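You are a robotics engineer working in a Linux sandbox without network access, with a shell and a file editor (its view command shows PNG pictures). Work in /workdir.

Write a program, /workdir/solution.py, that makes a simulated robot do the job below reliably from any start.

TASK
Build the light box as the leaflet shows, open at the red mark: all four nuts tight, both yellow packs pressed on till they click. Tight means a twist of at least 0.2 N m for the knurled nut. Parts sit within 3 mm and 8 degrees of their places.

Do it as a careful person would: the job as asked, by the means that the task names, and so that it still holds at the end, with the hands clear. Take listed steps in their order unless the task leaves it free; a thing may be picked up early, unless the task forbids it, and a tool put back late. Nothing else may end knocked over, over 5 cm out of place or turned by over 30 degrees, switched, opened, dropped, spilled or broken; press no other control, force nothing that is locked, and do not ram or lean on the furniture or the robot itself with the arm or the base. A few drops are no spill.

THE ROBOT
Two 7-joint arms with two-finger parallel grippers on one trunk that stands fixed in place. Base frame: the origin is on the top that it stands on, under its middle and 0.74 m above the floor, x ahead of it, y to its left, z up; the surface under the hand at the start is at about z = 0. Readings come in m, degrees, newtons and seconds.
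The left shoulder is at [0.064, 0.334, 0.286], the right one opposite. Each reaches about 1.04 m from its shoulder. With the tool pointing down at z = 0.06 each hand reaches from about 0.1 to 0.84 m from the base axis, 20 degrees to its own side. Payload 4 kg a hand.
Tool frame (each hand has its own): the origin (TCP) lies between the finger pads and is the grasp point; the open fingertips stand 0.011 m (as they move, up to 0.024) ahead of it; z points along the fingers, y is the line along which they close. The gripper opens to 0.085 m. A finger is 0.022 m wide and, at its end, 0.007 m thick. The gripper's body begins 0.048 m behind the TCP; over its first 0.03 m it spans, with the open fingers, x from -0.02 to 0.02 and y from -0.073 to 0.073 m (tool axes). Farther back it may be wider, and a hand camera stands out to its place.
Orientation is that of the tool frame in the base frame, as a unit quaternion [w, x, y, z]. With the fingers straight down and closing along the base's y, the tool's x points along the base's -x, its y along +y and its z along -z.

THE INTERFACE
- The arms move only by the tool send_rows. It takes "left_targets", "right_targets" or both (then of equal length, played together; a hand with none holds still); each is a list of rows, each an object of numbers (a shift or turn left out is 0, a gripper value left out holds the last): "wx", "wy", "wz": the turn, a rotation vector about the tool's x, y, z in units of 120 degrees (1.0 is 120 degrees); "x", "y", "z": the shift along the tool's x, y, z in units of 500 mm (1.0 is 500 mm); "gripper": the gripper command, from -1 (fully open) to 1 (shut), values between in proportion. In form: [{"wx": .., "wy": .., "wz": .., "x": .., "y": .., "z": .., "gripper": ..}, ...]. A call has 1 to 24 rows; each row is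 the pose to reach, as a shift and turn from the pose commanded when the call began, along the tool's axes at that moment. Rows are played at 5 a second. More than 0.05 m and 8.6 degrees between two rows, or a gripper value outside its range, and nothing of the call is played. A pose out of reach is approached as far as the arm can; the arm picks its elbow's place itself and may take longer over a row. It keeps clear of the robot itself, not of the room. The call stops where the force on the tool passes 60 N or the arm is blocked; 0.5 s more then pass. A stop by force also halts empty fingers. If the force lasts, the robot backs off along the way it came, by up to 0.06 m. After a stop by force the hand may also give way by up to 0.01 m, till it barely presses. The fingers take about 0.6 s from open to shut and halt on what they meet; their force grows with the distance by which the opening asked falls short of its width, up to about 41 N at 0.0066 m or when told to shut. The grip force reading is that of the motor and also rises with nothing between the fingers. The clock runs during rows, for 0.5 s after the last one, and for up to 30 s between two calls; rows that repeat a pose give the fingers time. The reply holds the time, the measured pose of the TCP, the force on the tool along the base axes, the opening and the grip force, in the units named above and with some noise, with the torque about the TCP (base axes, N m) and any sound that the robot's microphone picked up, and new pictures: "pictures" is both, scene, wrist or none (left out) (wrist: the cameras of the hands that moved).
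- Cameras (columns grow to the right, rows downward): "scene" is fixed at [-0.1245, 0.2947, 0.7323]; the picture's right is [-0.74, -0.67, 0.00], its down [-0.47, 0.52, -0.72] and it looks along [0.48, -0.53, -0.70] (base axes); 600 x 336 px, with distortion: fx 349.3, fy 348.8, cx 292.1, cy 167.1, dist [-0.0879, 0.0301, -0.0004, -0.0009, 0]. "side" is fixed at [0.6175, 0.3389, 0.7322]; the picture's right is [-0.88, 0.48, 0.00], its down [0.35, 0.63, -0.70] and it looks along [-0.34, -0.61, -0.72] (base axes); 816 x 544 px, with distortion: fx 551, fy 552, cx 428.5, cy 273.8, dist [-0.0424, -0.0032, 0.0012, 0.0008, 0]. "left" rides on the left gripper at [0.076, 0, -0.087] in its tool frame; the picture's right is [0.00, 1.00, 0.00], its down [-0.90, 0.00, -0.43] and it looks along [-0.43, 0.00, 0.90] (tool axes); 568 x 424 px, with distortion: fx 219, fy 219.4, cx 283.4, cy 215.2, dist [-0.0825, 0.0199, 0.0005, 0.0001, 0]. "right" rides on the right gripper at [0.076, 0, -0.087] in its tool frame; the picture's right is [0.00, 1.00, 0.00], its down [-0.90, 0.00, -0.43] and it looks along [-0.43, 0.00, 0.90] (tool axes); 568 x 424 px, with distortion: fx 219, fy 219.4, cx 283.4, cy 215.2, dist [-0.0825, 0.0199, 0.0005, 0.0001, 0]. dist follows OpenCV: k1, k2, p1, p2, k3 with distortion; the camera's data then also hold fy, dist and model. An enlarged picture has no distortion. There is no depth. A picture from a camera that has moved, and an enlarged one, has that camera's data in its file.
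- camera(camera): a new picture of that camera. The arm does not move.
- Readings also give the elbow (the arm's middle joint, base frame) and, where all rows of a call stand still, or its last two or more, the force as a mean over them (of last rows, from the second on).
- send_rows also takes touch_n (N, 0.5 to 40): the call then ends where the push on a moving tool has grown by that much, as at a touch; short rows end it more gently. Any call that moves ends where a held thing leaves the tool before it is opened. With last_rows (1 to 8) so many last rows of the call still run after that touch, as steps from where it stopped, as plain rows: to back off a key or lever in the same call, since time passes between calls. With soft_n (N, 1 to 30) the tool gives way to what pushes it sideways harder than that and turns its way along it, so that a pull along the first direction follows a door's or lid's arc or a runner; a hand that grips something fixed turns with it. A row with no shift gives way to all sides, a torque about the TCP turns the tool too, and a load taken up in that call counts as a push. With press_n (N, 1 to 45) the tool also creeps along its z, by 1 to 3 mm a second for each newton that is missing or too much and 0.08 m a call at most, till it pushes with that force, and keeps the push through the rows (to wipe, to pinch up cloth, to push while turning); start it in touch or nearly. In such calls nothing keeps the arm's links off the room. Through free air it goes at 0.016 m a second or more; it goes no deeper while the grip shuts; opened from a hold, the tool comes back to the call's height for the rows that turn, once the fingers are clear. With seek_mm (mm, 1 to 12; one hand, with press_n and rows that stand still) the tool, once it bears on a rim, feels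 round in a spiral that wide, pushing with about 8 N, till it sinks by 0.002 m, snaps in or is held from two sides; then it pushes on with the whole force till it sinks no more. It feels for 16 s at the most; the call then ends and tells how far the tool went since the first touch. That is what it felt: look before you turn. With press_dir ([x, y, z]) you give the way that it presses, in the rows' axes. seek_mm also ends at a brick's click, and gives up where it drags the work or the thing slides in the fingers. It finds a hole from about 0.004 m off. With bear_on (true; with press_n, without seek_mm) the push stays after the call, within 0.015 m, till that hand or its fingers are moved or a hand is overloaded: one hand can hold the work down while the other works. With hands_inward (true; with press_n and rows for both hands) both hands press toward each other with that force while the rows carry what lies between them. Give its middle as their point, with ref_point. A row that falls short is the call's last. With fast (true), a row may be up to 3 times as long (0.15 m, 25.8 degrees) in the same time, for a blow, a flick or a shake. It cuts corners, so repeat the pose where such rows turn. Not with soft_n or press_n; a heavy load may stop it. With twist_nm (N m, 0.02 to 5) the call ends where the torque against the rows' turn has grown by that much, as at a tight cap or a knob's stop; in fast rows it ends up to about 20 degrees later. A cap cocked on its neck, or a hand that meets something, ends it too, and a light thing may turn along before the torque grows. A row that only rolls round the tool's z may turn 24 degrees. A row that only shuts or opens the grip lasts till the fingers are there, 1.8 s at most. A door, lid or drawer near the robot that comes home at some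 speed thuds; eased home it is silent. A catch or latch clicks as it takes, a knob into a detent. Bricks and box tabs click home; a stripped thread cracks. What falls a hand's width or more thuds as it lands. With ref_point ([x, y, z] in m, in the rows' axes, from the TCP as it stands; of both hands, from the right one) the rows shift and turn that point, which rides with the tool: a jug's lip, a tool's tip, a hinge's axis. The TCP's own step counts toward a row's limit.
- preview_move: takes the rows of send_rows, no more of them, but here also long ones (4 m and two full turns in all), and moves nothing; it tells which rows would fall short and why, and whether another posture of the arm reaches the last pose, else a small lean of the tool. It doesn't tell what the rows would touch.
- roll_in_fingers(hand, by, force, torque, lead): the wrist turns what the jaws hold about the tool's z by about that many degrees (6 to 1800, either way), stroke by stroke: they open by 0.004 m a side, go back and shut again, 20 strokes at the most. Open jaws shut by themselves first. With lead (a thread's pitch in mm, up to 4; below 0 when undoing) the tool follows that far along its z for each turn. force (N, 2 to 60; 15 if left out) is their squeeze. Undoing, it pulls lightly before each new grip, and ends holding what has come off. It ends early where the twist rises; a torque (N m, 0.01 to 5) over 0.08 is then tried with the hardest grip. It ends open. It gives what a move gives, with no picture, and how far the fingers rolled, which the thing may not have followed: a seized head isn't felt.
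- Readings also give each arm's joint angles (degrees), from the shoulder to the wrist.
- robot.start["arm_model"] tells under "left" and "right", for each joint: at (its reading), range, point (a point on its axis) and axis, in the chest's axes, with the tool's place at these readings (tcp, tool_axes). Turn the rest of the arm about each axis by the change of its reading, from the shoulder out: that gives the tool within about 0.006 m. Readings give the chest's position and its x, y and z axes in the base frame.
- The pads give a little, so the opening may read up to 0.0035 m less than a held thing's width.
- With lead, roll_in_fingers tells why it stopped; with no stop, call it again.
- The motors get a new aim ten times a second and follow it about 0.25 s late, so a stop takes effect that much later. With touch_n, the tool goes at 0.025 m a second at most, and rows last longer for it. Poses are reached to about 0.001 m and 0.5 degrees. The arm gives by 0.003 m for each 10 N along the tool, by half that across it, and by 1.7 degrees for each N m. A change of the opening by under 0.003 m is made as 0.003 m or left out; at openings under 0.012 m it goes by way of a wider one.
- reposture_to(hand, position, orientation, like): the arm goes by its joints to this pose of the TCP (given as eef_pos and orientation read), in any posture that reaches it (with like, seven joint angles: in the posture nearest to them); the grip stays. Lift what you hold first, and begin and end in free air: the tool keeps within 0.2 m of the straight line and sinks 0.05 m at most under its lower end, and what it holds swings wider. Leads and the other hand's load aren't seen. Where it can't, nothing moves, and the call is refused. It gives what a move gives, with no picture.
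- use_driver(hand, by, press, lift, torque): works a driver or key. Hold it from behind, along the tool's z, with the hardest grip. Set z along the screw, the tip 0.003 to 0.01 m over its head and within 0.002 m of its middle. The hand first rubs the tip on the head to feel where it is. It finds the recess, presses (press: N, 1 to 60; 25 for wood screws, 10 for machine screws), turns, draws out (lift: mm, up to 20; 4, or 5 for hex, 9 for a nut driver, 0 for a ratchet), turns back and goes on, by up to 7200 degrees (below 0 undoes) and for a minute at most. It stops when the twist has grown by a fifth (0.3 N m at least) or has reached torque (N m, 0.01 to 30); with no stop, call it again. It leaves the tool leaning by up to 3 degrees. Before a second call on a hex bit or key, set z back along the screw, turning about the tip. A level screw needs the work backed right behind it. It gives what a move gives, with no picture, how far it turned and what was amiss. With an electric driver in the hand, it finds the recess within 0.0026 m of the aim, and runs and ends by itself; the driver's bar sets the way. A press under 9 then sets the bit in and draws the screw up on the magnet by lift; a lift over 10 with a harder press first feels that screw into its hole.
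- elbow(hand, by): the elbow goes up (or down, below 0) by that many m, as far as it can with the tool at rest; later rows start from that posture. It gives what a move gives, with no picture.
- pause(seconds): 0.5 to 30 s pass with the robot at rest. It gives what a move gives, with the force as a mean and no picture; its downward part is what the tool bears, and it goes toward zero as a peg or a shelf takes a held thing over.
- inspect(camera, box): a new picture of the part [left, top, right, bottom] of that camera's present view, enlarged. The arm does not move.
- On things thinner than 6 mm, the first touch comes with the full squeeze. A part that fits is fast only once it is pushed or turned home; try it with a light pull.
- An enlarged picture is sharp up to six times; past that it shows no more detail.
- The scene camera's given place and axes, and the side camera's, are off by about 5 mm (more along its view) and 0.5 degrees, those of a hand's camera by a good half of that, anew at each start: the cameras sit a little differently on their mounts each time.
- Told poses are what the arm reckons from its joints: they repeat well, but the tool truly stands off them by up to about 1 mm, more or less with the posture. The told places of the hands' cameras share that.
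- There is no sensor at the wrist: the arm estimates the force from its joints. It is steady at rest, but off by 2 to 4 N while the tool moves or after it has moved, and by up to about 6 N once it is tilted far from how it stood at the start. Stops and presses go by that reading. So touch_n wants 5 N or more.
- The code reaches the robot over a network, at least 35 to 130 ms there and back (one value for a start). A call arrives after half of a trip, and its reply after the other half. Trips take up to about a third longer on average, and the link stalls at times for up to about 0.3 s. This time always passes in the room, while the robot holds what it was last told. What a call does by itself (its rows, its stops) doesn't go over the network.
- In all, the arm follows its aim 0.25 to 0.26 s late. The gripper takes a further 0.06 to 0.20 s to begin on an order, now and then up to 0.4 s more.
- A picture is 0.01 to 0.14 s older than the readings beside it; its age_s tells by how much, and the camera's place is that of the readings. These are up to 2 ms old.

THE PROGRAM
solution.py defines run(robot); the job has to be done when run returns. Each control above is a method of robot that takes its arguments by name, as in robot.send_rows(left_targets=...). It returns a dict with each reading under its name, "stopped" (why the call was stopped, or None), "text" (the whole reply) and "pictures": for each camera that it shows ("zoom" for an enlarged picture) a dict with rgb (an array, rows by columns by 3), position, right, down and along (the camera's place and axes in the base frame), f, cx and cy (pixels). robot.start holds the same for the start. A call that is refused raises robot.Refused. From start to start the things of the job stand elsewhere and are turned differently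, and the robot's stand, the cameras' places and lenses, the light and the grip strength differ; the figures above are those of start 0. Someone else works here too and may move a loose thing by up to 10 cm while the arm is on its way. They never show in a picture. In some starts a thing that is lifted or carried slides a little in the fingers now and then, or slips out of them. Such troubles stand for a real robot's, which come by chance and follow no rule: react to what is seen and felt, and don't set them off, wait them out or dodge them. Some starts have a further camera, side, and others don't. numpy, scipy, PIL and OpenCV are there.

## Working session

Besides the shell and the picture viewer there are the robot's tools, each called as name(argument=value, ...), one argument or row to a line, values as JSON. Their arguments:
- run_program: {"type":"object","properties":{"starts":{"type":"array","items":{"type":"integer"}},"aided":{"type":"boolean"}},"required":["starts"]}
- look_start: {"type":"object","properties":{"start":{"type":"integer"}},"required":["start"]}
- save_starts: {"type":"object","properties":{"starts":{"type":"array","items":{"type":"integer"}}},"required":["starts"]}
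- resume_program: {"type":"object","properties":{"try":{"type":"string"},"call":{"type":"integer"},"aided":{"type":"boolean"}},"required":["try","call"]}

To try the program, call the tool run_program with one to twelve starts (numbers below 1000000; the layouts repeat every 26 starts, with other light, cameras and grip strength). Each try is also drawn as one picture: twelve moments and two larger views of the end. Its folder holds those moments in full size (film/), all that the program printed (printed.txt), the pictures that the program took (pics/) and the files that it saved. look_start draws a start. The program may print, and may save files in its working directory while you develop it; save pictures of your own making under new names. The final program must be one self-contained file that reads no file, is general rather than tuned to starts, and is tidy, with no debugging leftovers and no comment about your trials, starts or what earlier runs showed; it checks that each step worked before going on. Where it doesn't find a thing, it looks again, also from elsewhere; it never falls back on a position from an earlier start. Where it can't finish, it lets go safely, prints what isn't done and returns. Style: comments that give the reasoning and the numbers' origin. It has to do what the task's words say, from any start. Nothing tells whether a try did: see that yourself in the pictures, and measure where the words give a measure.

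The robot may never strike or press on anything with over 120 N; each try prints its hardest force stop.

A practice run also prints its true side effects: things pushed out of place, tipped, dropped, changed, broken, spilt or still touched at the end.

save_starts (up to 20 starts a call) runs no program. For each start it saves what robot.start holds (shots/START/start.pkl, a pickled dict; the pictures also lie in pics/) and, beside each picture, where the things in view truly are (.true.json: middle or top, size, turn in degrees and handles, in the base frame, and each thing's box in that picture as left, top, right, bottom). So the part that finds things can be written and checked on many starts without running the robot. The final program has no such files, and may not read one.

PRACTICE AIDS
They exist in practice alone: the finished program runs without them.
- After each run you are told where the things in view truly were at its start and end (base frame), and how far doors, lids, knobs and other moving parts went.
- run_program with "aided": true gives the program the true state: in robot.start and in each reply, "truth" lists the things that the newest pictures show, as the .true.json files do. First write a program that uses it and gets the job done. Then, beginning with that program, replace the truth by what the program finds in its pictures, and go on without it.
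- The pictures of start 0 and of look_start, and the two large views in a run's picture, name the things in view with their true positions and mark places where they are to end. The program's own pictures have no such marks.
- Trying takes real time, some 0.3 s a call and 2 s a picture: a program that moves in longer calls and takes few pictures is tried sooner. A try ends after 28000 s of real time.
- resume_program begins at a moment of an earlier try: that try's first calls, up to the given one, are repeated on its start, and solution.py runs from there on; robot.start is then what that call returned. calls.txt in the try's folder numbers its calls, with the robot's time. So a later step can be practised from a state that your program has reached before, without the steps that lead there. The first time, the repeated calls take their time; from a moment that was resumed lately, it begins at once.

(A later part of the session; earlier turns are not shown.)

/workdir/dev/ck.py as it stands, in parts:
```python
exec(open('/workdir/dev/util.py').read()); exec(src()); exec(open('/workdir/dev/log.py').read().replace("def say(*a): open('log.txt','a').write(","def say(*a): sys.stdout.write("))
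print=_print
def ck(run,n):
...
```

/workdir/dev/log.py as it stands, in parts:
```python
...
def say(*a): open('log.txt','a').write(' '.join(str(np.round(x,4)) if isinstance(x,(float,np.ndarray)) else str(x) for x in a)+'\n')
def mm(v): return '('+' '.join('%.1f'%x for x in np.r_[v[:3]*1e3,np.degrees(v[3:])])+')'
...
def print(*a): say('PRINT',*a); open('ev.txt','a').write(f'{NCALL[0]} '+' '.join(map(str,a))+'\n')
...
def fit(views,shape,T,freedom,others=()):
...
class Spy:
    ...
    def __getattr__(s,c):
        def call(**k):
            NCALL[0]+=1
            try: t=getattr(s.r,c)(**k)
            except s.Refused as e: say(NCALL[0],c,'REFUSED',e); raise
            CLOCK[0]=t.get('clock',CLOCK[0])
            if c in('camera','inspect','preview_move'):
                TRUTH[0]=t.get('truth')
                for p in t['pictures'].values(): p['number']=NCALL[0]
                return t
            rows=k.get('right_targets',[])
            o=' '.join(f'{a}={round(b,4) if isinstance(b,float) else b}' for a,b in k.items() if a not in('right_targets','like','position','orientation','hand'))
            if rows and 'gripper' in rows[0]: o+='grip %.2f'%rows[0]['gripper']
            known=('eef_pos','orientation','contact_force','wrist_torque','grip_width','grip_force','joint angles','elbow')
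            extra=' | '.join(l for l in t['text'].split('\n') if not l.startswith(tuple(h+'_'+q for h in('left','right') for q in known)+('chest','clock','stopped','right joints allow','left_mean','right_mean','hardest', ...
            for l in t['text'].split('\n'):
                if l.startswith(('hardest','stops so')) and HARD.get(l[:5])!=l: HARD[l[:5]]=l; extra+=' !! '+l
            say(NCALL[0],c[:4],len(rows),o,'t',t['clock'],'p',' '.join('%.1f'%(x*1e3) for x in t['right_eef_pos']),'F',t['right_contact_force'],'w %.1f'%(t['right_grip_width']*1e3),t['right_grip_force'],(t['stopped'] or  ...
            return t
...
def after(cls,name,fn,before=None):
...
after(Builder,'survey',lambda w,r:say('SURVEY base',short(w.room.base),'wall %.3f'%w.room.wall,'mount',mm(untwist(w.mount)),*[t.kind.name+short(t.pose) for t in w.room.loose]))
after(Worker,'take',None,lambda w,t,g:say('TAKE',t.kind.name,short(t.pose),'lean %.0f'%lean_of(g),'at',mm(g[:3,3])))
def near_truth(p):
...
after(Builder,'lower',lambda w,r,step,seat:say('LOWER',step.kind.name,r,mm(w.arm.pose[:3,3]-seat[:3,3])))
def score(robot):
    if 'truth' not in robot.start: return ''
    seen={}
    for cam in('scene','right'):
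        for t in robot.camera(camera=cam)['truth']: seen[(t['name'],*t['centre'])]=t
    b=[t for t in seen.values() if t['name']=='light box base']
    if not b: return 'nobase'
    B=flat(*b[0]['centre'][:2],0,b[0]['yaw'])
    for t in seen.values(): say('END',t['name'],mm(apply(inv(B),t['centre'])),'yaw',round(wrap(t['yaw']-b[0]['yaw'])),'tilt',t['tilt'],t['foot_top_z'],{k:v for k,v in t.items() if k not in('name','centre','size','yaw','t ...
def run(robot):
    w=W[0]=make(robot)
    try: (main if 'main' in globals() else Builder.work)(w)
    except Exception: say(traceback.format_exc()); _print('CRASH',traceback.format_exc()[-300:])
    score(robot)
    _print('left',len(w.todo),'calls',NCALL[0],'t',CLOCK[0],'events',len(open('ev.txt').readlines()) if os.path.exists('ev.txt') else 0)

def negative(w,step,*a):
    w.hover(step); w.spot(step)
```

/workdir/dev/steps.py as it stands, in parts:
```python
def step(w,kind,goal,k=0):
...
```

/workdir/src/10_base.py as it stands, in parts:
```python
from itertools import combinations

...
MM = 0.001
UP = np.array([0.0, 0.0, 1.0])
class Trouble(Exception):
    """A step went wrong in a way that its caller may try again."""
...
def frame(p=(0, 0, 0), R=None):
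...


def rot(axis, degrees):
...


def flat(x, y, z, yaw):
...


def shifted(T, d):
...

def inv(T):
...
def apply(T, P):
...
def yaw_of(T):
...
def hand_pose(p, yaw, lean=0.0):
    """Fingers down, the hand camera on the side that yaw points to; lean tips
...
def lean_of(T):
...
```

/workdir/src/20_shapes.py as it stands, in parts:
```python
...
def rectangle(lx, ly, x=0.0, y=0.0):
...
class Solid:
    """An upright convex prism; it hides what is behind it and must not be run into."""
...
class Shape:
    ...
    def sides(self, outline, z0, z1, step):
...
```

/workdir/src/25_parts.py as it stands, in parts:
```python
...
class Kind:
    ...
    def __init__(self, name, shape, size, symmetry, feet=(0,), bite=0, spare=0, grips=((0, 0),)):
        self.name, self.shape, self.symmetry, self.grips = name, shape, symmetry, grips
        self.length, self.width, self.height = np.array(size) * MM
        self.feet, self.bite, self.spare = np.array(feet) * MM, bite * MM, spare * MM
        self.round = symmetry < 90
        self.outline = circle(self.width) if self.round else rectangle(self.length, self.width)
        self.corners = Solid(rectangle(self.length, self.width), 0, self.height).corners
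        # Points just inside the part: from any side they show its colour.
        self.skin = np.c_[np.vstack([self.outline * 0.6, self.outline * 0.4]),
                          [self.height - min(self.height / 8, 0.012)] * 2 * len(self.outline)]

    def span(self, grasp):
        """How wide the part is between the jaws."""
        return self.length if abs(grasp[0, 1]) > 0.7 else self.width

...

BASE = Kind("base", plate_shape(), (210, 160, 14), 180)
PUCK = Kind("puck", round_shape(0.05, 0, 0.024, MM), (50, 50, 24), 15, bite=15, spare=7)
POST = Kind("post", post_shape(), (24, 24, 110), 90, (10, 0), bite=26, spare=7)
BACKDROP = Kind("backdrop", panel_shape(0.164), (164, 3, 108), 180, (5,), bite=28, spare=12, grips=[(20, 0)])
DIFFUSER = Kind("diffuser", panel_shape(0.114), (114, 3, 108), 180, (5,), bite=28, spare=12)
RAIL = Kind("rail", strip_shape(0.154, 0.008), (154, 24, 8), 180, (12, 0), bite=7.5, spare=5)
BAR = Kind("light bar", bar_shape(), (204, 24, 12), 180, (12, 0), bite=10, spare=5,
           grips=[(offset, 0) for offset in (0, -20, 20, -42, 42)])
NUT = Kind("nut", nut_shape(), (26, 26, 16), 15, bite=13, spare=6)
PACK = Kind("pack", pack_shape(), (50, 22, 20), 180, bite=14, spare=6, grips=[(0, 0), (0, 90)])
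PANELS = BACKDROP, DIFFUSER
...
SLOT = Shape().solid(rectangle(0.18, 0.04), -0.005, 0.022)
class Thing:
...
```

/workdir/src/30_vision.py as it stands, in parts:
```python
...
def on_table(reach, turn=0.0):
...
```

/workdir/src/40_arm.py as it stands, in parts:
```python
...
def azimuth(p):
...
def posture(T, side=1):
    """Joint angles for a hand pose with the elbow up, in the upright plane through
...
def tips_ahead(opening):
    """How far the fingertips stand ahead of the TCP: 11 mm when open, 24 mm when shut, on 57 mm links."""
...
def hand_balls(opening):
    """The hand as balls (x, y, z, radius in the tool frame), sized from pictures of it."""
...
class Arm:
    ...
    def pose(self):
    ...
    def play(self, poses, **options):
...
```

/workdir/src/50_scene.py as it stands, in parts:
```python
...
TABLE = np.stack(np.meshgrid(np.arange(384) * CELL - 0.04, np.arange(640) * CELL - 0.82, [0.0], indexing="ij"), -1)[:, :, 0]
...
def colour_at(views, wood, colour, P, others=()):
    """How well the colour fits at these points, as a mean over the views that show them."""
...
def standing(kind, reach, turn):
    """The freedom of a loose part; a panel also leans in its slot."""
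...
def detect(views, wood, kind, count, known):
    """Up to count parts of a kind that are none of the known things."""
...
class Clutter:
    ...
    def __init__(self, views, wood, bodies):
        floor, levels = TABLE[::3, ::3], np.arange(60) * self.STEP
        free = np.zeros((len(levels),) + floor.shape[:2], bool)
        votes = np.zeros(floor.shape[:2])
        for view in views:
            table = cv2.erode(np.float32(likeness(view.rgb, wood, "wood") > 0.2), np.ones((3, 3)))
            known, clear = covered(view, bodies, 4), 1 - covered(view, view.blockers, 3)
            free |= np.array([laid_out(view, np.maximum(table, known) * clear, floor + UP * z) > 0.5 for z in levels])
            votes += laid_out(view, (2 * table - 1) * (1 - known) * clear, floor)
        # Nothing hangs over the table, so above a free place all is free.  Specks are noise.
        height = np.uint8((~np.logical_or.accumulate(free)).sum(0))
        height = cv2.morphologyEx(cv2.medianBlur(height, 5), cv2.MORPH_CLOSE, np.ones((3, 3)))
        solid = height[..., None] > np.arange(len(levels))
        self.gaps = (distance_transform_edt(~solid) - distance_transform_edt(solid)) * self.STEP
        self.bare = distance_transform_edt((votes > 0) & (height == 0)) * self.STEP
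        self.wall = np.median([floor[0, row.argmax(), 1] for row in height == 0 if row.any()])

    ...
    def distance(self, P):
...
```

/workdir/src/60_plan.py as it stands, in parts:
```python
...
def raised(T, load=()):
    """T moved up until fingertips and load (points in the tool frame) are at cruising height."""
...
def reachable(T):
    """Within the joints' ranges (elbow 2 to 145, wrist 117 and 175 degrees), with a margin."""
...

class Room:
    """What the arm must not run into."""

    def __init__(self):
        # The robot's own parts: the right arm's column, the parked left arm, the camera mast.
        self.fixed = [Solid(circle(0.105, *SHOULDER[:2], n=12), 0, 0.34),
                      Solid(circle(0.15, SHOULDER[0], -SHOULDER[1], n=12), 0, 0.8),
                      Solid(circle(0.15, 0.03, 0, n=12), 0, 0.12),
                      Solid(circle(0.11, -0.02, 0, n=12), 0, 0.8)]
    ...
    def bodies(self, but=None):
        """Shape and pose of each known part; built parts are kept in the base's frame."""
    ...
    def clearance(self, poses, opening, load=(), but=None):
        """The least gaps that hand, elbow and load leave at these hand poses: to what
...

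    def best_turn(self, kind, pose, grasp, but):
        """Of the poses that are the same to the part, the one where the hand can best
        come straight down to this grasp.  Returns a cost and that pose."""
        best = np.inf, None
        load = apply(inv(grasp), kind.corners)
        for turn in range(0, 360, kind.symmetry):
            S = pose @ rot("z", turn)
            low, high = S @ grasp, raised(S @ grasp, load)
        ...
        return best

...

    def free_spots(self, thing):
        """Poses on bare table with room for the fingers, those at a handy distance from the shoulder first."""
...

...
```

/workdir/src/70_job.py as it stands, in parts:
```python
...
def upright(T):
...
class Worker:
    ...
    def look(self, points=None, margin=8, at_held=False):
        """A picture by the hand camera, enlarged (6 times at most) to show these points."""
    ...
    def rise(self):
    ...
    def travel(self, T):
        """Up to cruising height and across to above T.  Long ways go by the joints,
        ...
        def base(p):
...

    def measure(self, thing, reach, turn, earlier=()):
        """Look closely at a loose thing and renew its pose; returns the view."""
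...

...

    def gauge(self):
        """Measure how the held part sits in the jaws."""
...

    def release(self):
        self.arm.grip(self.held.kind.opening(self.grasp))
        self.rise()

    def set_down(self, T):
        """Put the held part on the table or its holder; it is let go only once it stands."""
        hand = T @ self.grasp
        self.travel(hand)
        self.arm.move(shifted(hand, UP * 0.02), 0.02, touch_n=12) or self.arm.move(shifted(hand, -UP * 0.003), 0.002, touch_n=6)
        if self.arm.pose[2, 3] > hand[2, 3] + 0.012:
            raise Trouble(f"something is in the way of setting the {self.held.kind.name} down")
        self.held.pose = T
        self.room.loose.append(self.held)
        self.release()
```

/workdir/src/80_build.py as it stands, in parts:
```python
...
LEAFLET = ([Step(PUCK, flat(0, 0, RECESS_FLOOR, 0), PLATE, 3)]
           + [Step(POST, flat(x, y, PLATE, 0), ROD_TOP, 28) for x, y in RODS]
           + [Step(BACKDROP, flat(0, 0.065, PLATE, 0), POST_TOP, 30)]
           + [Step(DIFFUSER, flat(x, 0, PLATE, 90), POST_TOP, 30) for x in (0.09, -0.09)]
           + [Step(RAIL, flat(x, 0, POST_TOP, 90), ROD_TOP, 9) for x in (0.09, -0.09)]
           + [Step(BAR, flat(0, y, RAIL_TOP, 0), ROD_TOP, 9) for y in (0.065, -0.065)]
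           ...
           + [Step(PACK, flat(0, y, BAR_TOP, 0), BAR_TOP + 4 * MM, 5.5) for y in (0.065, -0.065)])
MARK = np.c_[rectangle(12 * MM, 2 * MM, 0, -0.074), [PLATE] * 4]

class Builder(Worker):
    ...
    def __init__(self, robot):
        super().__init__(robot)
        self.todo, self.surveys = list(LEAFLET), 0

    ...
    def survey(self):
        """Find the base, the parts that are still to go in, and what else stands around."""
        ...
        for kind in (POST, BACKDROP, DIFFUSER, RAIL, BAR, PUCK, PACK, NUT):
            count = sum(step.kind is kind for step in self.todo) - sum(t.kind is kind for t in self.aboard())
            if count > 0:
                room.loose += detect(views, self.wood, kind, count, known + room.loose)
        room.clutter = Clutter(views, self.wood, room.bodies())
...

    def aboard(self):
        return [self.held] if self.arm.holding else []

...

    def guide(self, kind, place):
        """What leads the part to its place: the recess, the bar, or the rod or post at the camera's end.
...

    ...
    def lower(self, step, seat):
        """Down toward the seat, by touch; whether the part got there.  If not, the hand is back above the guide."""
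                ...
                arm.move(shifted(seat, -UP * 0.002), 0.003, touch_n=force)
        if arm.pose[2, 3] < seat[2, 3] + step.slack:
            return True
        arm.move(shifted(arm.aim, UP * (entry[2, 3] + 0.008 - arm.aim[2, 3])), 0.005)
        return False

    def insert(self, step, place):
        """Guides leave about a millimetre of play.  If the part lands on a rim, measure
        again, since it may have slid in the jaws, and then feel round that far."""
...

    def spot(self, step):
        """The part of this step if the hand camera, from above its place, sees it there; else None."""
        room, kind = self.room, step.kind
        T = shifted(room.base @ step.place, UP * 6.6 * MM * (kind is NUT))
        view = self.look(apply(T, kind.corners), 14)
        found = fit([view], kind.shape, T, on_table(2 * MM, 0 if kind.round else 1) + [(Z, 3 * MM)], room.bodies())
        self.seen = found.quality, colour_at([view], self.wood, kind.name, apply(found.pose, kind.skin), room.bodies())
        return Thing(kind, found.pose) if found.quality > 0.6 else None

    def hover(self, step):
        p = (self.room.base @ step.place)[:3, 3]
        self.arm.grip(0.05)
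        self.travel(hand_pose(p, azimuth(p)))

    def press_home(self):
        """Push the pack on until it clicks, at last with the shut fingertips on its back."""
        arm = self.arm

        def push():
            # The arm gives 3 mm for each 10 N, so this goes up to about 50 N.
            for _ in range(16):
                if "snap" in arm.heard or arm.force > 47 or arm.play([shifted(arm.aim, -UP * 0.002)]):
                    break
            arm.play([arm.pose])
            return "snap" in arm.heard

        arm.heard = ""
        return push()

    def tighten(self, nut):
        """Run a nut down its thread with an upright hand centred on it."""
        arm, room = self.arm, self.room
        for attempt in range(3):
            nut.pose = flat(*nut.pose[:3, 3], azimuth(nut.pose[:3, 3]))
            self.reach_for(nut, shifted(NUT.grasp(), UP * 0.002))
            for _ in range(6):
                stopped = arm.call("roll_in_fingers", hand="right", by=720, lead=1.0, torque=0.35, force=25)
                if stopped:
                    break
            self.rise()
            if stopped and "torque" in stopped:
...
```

View /workdir/view/s1.png

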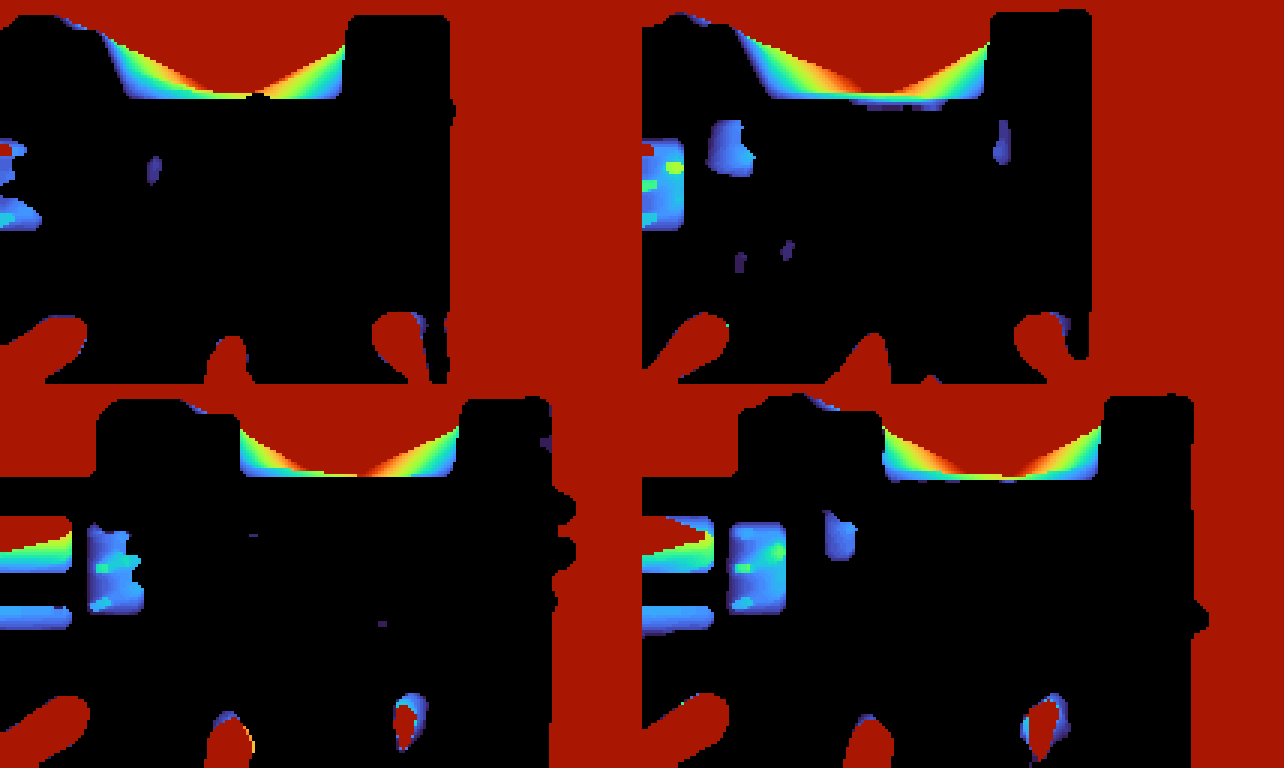

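```bash
cd /workdir && cat > dev/ed.py <<'E'
def sub(p,a,b):
    p='/workdir/'+p; s=open(p).read(); assert s.count(a)==1,(p,a,s.count(a)); open(p,'w').write(s.replace(a,b))
def between(p,a,b,new):
    p='/workdir/'+p; s=open(p).read(); assert s.count(a)==1,(p,a,s.count(a)); i=s.index(a); j=s.index(b,i) if b else len(s); open(p,'w').write(s[:i]+new+s[j:])
E
python - <<'E'
exec(open('/workdir/dev/ed.py').read())
sub('src/10_base.py','import combinations','import combinations, islice')
sub('src/50_scene.py','''        solid = height[..., None]''','''        # The leaflet at the far side slopes back at 60 degrees, which views from the front can't carve.
        behind = np.zeros(height.shape[1])
        for x, row in zip(floor[:, 0, 0], height):
            behind = (behind + 1) * (row > 0)
            if x > 0.45:
                row[:] = np.minimum(row, 0.08 / self.STEP + 2.2 * behind)
        solid = height[..., None]''')
between('src/25_parts.py','    def span(self, grasp):','BASE = Kind','''
''')
sub('src/25_parts.py','''        self.corners = Solid(rectangle(self.length, self.width), 0, self.height).corners
''','''        self.body = Solid(self.outline, 0, self.height)
        self.corners = Solid(rectangle(self.length, self.width), 0, self.height).corners
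''')
sub('src/25_parts.py','bite=26','bite=32')
sub('src/25_parts.py','bite=28, spare=12, grips','bite=42, spare=12, grips')
sub('src/25_parts.py','bite=28, spare=12)','bite=42, spare=12)')
between('src/60_plan.py','class Room:','class Room:','''class Grip:
    """The hand in a part's frame: as it comes, and once the jaws are shut.  The two
    differ by the skew, through which the closing jaws turn a part that lies on the table."""

    def __init__(self, kind, lean=0, offset=0, turn=0, skew=0):
        self.span = kind.length if turn else kind.width
        a, s = np.radians(abs(lean)), np.radians(abs(skew))
        # The hand leans about a point 8 mm behind the fingertips, which goes
        # up so that the corners of the 22 mm wide fingers come no lower.
        pads = hand_pose(UP * (kind.height - kind.bite + (8 * np.cos(a) + 11 * np.sin(a)) * MM), turn, lean)
        hand = pads @ frame([0, 0, 8 * MM - tips_ahead(self.span)])
        self.coming, self.shut = (flat(offset * MM, 0, 0, angle) @ hand for angle in (skew, 0))
        self.opening = self.span / np.cos(s) + (22 * MM / np.cos(a) + kind.bite * np.tan(a)) * np.tan(s) + 2 * kind.spare
        self.load = apply(inv(self.shut), kind.corners)
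        balls = hand_balls(self.opening)
        self.fits = (kind.body.distance(apply(self.coming, balls[:, :3])) > balls[:, 3] + MM).all()


''')
between('src/60_plan.py','    def best_turn(self','    def free_spots','''    def best_turn(self, thing, pose, grip, hand):
        """Of the poses that are the same to the part, the one where the hand (given
        in its frame) can best come straight down.  Returns a cost and that pose."""
        best = np.inf, None
        for turn in range(0, 360, thing.kind.symmetry):
            S = pose @ rot("z", turn)
            low, high = S @ hand, raised(S @ hand, grip.load)
            cost = abs(posture(low)[6]) / 100
            if cost < best[0] and reachable(low) and reachable(high):
                way = [shifted(low, UP * z) for z in np.arange(0, high[2, 3] - low[2, 3] + 0.02, 0.02)]
                swung = () if np.allclose(hand, grip.shut) else grip.load
                gap, doubtful = self.clearance(way, grip.opening, swung, but=thing)
                cost += np.inf if gap < 2 * MM else 8 * max(1 - min(gap, doubtful) / (15 * MM), 0) ** 2
                if cost < best[0]:
                    best = cost, S
        return best

    def plan(self, thing, goals, skews=(0,)):
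        """A grip that suits the thing and one of the goals: its cost and (grip, pose to take it at,
        pose to put it at).  The hand leans only as far as the arm's reach or an obstacle asks for."""
        best, kind = (np.inf, None), thing.kind
        choices = [(abs(lean) / 8 + rank * 0.7 + abs(skew) / 8, lean, *where, skew)
                   for lean in range(-48, 49, 6) for rank, where in enumerate(kind.grips) for skew in skews if not (skew and where[1])]
        for cost, *choice in sorted(choices):
            if cost >= best[0]:
                break
            grip = Grip(kind, *choice)
            taking, source = self.best_turn(thing, thing.pose, grip, grip.coming) if grip.fits else (np.inf, None)
            for goal in goals if cost + taking < best[0] else ():
                putting, target = self.best_turn(thing, goal, grip, grip.shut)
                if cost + taking + putting < best[0]:
                    best = cost + taking + putting, (grip, source, target)
        return best

''')
between('src/70_job.py','    def measure(self','    def gauge','''    def near_view(self, thing, reach):
        top = thing.kind.corners[1::2] if thing.kind is POST else thing.kind.corners
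        return self.look(np.vstack([apply(shifted(thing.pose, (x, y, 0)), top) for x, y in rectangle(2 * reach, 2 * reach)]), 4)

    def measure(self, thing, views, reach, turn):
        """Renew the pose of a loose thing from close views of it."""
        kind = thing.kind
        others = self.room.bodies(thing) + [(SLOT, thing.pose)] * (kind in PANELS)
        found = fit(views, kind.shape, thing.pose, standing(kind, reach, turn), others)
        if found.quality < 0.5:
            raise Trouble(f"the {kind.name} isn't where it was")
        thing.pose = found.pose

    def reach_for(self, thing, grip):
        """Bring the open jaws round a thing, looking from high up and again from just above it."""
        arm, kind = self.arm, thing.kind

        def hand(above=0.0):
            # A panel leans in its slot; the jaws will stand it upright over its foot.
            return shifted(upright(thing.pose) @ grip.coming, UP * above)

        self.rise()
        arm.grip(grip.opening)
        # From straight above a panel is a mere line; its ends show well only from the sides.
        views = []
        for aside in (0.055, -0.055) if kind in PANELS else (0,):
            self.travel(shifted(hand(), thing.pose[:3, 1] * aside))
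            views.append(self.near_view(thing, 8 * MM))
        self.measure(thing, views, 8 * MM, 5)
        if arm.move(shifted(hand(), UP * (arm.aim[2, 3] - hand()[2, 3])), 0.015) \\
                or arm.move(hand(kind.bite + 0.03), 0.02, touch_n=12):
            raise Trouble(f"the hand met something above the {kind.name}")
        near = [self.near_view(thing, 3 * MM)]
        self.measure(thing, near + views * (kind in PANELS), 3 * MM, 1)
        if arm.move(hand(kind.bite + 0.005), 0.01, touch_n=8) or arm.move(hand(), 0.004, touch_n=8):
            if arm.pose[2, 3] > hand(2.5 * MM)[2, 3]:
                raise Trouble(f"the fingers met something at the {kind.name}")

    def take(self, thing, grip):
        arm, kind = self.arm, thing.kind
        self.reach_for(thing, grip)
        arm.grip(0)
        if not -min(4.5 * MM, grip.span / 2) < arm.opening - grip.span < 2 * MM:
            arm.grip(grip.opening)
            raise Trouble(f"the jaws didn't close on the {kind.name}")
        # The pads centre the part and lay its faces flat on themselves; along them it stays where it was.
        reached = grip.shut @ inv(upright(thing.pose) @ grip.coming) @ arm.pose
        across = grip.shut[:3, 1] * ((reached - grip.shut)[:3, 3] @ grip.shut[:3, 1])
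        self.grasp = self.taken = hand_pose(reached[:3, 3] - across, yaw_of(grip.shut), lean_of(reached))
        self.held, arm.holding, thing.pose = thing, grip.span, arm.pose @ inv(self.grasp)
        self.room.loose.remove(thing)
        # Draw it gently off its peg or out of its slot.
        arm.move(shifted(arm.aim, UP * 0.03), 0.008)

''')
between('src/70_job.py','    def release(self):',None,'''    def release(self):
        self.arm.grip(self.arm.holding + 2 * self.held.kind.spare)
        self.rise()

    def set_down(self, T):
        """Put the held part on the table or its holder; it is let go only once it stands.
        The push also turns back a part that has pivoted in the jaws."""
        arm, hand, kind = self.arm, T @ self.taken, self.held.kind
        self.travel(hand)
        arm.move(shifted(hand, UP * (kind.bite + 0.01)), 0.02, touch_n=12)
        arm.move(shifted(hand, -UP * 0.003), 0.002, touch_n=12 if kind in PANELS else 6)
        if arm.pose[2, 3] > hand[2, 3] + kind.bite:
            raise Trouble(f"something is in the way of setting the {kind.name} down")
        self.held.pose = T
        self.room.loose.append(self.held)
        self.release()
''')
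p='src/80_build.py'
sub(p,"ROD_TOP, 28) for","ROD_TOP, 32) for")
sub(p,"count = sum(step.kind is kind for step in self.todo) - sum(t.kind is kind for t in self.aboard())\n            if count > 0:\n                room.loose += detect(views, self.wood, kind, count, known + room.loose)",
 "if self.wanted(kind):\n                room.loose += detect(views, self.wood, kind, self.wanted(kind), known + room.loose)")
between(p,'    def aboard(self)','    def guide(','''    def wanted(self, kind):
        return sum(step.kind is kind for step in self.todo)

    def fetch(self, step):
        """Take up the handiest part for this step; returns its place, turned to suit the hand."""
        room, kind = self.room, step.kind
        things = [t for t in room.loose if t.kind is kind]
        if not things:
            raise Trouble(f"no loose {kind.name} is in sight")
        _, plan, thing = min((room.plan(t, [room.base @ step.place]) + (t,) for t in things), key=lambda option: option[0])
        if plan is None:
            self.bring_out(thing)
            _, plan = room.plan(thing, [room.base @ step.place])
        if plan is None:
            raise Trouble(f"the hand can't bring the {kind.name} to its place")
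        grip, thing.pose, target = plan
        self.take(thing, grip)
        return inv(room.base) @ target

    def bring_out(self, thing):
        """Move a part from a tight corner to open table, in whatever grip it allows."""
        skews = (0, 15, -15, 30, -30, 45, -45) if thing.kind in (RAIL, BAR, PACK) and thing.pose[2, 3] < 5 * MM else (0,)
        _, plan = self.room.plan(thing, list(islice(self.room.free_spots(thing), 8)), skews)
        if plan is None or thing.kind in PANELS:
            raise Trouble(f"the hand can't get at the {thing.kind.name}")
        grip, thing.pose, target = plan
        self.take(thing, grip)
        self.set_down(target)

''')
between(p,'    def spot(self','def run(robot)','''    def spot(self, step):
        """The part of this step if the hand camera, from above its place, sees it there; else None."""
        room, kind = self.room, step.kind
        T = shifted(room.base @ step.place, UP * THREAD * (kind is NUT))
        view = self.look(apply(T, kind.corners), 14, at_held=True)
        found = fit([view], kind.shape, T, on_table(2 * MM, 0 if kind.round else 1) + [(Z, 3 * MM)], room.bodies())
        colour = colour_at([view], self.wood, kind.name, apply(found.pose, kind.skin), room.bodies())
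        self.seen = found.quality, colour
        # The empty recess has the puck's outline, and the bare bar has edges like a pack's.
        least_edges, least_colour = {PUCK: (0.5, 0.1), PACK: (0.4, 0.22), RAIL: (0.75, 0), BACKDROP: (0.75, 0)}.get(kind, (0.6, 0))
        return Thing(kind, found.pose) if found.quality > least_edges and colour >= least_colour else None

    def left_in_place(self, step):
        """After a mishap: a part that is missing from the table may have stayed in its place or slid into it."""
        if sum(t.kind is step.kind for t in self.room.loose) >= self.wanted(step.kind):
            return None
        p = (self.room.base @ step.place)[:3, 3]
        self.arm.grip(0.05)
        self.travel(hand_pose(p, azimuth(p)))
        return self.spot(step)

    def press_home(self):
        """Push the held pack on until it clicks, with 50 N at most."""
        arm = self.arm
        arm.heard = ""
        # The arm gives 3 mm for each 10 N, so each row adds under 7 N.
        for _ in range(12):
            if "snap" in arm.heard or arm.force > 46 or arm.play([shifted(arm.aim, -UP * 0.002)]):
                break
        arm.play([shifted(arm.aim, UP * arm.force * 0.3 * MM)])
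        # A pack that stands a light pull is home even if its click went unheard.
        self.clicked = "snap" in arm.heard or arm.move(shifted(arm.pose, UP * 0.008), MM, touch_n=6)
        if not self.clicked:
            raise Trouble("the pack didn't click")

    def tighten(self, nut):
        """Run a nut down its thread (1 mm pitch, six turns) with an upright hand centred on it.  The wrist's
        torque reading is coarse, so ask for well over 0.2 N m and take a stop only when it repeats."""
        arm, p = self.arm, nut.pose[:3, 3]
        nut.pose, grip = flat(*p, azimuth(p)), Grip(NUT)
        grip.coming = shifted(grip.coming, UP * 0.002)
        self.reach_for(nut, grip)
        stops = 0
        for _ in range(9):
            stopped = arm.call("roll_in_fingers", hand="right", by=720, lead=1.0, torque=0.38, force=25)
            stops = stops + 1 if stopped and "torque" in stopped else 0
            if stops == 2 or stopped and not stops:
                break
        self.rise()
        if stops < 2:
            raise Trouble("the nut didn't get tight")

    def build(self, step, unsure):
        room, kind = self.room, step.kind
        part = self.left_in_place(step) if unsure else None
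        if part and kind is PACK and not self.clicked:
            room.loose, part = [t for t in room.loose if t.kind is not PACK] + [part], None
        if part is None:
            self.insert(step, self.fetch(step))
            if kind is PACK:
                self.press_home()
            self.release()
            part = self.spot(step)
            if part is None:
                raise Trouble(f"the {kind.name} isn't seen in its place")
        if kind is NUT:
            self.tighten(part)
        room.built.append(Thing(kind, step.place))
        self.clicked = False

    def put_back(self):
        """Empty the hand: where the part came from, or else on open table."""
        if self.arm.holding:
            try:
                self.set_down(self.held.pose)
            except Dropped:
                raise
            except Trouble:
                for T in islice(self.room.free_spots(self.held), 1):
                    self.set_down(T)

    def work(self):
        if not self.surveys:
            self.arm.reposture(hand_pose([0.3, 0.55, 0.36], 40), "left")
        failures, unsure = 0, not self.surveys
        while self.todo and failures < 5:
            try:
                if unsure:
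                    self.put_back()
                    self.survey()
                self.build(self.todo[0], unsure)
            except Trouble as trouble:
                print(f"{self.todo[0].kind.name}: {trouble}")
                failures, unsure = failures + 1, True
            else:
                self.todo.pop(0)
                failures, unsure = 0, False


''')
sub(p,"self.todo, self.surveys = list(LEAFLET), 0","self.todo, self.surveys, self.clicked = list(LEAFLET), 0, False")
sub(p,"MARK = np.c_","THREAD = 6.6 * MM\nMARK = np.c_")
sub(p,'''        if arm.pose[2, 3] < seat[2, 3] + step.slack:
            return True
''','''        # A panel that stops short has slid in the jaws, or has pivoted and stands askew in its grooves.
        short = arm.pose[2, 3] - seat[2, 3]
        if short < step.slack and (short < 6 * MM or step.kind not in PANELS or self.spot(step)):
            return True
''')
sub(p,'''        arm.move(shifted(arm.aim, UP * (entry[2, 3] + 0.008 - arm.aim[2, 3])), 0.005)
        return False
''','''        arm.move(shifted(arm.aim, UP * (entry[2, 3] + 0.008 - arm.aim[2, 3])), 0.005)
        if step.kind in PANELS and not caught:
            raise Trouble(f"the {step.kind.name} went into its grooves askew")
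        return False
''')
p='dev/log.py'
sub(p,"'lean %.0f'%lean_of(g),'at',mm(g[:3,3])","'lean %.0f'%lean_of(g.shut),'at',mm(g.shut[:3,3]),'turn %.0f %.0f'%(yaw_of(g.shut),yaw_of(g.coming))")
between(p,"def negative(",None,"")
sub(p,"def score(robot):",'''def odd(w,views):
    if 'truth' not in w.arm.robot.start: return
    for t in w.arm.robot.r.camera(camera='scene')['truth']:
        if t['tilt']>6: say('ODD',t); open('ev.txt','a').write(f"   odd {t['name']} tilt {t['tilt']} {t['centre']}\\n")
    NCALL[0]+=1
    pickle.dump(([{k:v for k,v in x.__dict__.items() if k not in('rgb','blockers','_slopes')}|{'rgb':np.uint8(x.rgb),'hand':x.blockers[0][1]} for x in views],w.arm.opening),open(f'views{NCALL[0]}.pkl','wb'))
after(Builder,'overlook',odd)
def score(robot):''')
sub(p,"'right joints allow',","'right joints allow','head pan',")
E
./build.sh dev/log.py && cat > /tmp/a.py <<'E'
exec(open('/workdir/dev/ck.py').read())
def last(run,k=-1): return sorted(int(f.split('/')[-1][:-4]) for f in glob.glob(f'/workdir/runs/{run}/ck/*'))[k]
def recap(c):
    h=(c.gaps<=0).sum(2); behind=np.zeros(h.shape[1])
    for x,row in zip(TABLE[::3,0,0],h):
        behind=(behind+1)*(row>0)
        if x>.45: row[:]=np.minimum(row,.08/c.STEP+2.2*behind)
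    solid=h[...,None]>np.arange(60); c.gaps=(distance_transform_edt(~solid)-distance_transform_edt(solid))*c.STEP
class A:
    holding=None; opening=.034
    def reposture(s,T): print('    via',short(T)); s.aim=T
    def move(s,T,*a): s.aim=T
for run,k in (('023_start9',-1),('023_start10',-1),('023_start13',-1),('023_start2',-2),('023_start0',-2)):
    w=ck(run,last(run,k)); r=w.room; recap(r.clutter); aim=w.arm.aim; print(run,short(aim))
    for t in r.loose:
        if t.kind is not w.todo[0].kind: continue
        goal=r.base@w.todo[0].place; t0=time.time(); c,p=r.plan(t,[goal])
        if p is None: c,p=r.plan(t,list(islice(r.free_spots(t),8)),(0,15,-15,30,-30,45,-45))
        print('  ',short(t.pose),'cost %.1f'%c,p and ('lean %.0f turn %.0f/%.0f open %.0f'%(lean_of(p[0].shut),yaw_of(p[0].shut),yaw_of(p[0].coming),p[0].opening*1e3),short(p[2])),'%.1fs'%(time.time()-t0))
        if p:
            w.arm=A(); w.arm.aim=aim
            try: w.travel(p[1]@p[0].coming); w.travel(p[2]@p[0].shut)
            except Trouble as e: print('   ',e)
E
python /tmp/a.py
```

```text
023_start9 [480.8 47.7 219.1 12.9°]
   [117.6 -251.9 0.0 121.9°] cost 7.0 ('lean 36 turn 90/90 open 62', '[479.6 -42.7 144.0 89.4°]') 0.0s
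    via [124.0 -247.9 220.9 31.9°]
    via [472.0 -42.6 220.9 179.4°]
   [327.2 -246.4 0.0 120.6°] cost 3.7 ('lean -0 turn 0/0 open 34', '[479.6 -42.7 144.0 89.4°]') 0.1s
    via [327.2 -246.4 219.0 -59.4°]
    via [479.6 -42.7 219.0 89.4°]
023_start10 [274.8 -300.7 350.0 0.0°]
   [216.6 -386.9 0.0 0.7°] cost 9.6 ('lean 30 turn 0/45 open 77', '[380.0 -360.0 0.0 39.6°]') 0.3s
    via [222.2 -381.1 221.3 45.7°]
    via [386.2 -354.9 221.3 39.6°]
023_start13 [227.7 -466.2 350.0 0.0°]
   [164.2 -387.3 0.0 94.8°] cost 8.1 ('lean 30 turn 0/15 open 43', '[180.0 80.0 0.0 -16.3°]') 0.4s
    via [168.6 -414.7 221.3 -70.2°]
    via [206.8 72.1 221.3 -16.3°]
023_start2 [360.7 -233.7 219.0 -6.1°]
   [264.7 -608.9 0.0 110.2°] cost inf None 0.6s
023_start0 [487.5 -222.6 221.2 176.6°]
   [58.4 -471.0 0.0 8.3°] cost 7.2 ('lean 42 turn 0/0 open 34', '[361.9 -216.3 144.0 86.7°]') 0.0s
    the arm found no free way
```

```bash
cd /workdir && wc -l src/*.py dev/*.py
```

```text
    80 src/10_base.py
    71 src/20_shapes.py
   144 src/25_parts.py
   182 src/30_vision.py
   125 src/40_arm.py
   163 src/50_scene.py
   133 src/60_plan.py
   218 src/70_job.py
   287 src/80_build.py
    12 dev/ck.py
    37 dev/colstat.py
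     4 dev/ed.py
     4 dev/fits.py
    13 dev/layouts.py
    70 dev/lib0.py
   117 dev/log.py
     2 dev/neg.py
    14 dev/sheet.py
    15 dev/steps.py
    13 dev/sv.py
    26 dev/t_cal.py
    17 dev/t_det.py
    29 dev/t_dims.py
    55 dev/t_dims2.py
    20 dev/t_plan.py
    17 dev/topdown.py
    56 dev/util.py
    31 dev/x1.py
    14 dev/x10.py
     6 dev/x11.py
     7 dev/x12.py
    31 dev/x2.py
    70 dev/x3.py
    20 dev/x4.py
    20 dev/x5.py
    17 dev/x6.py
    28 dev/x7.py
    16 dev/x8.py
    17 dev/x9.py
  2201 total
```

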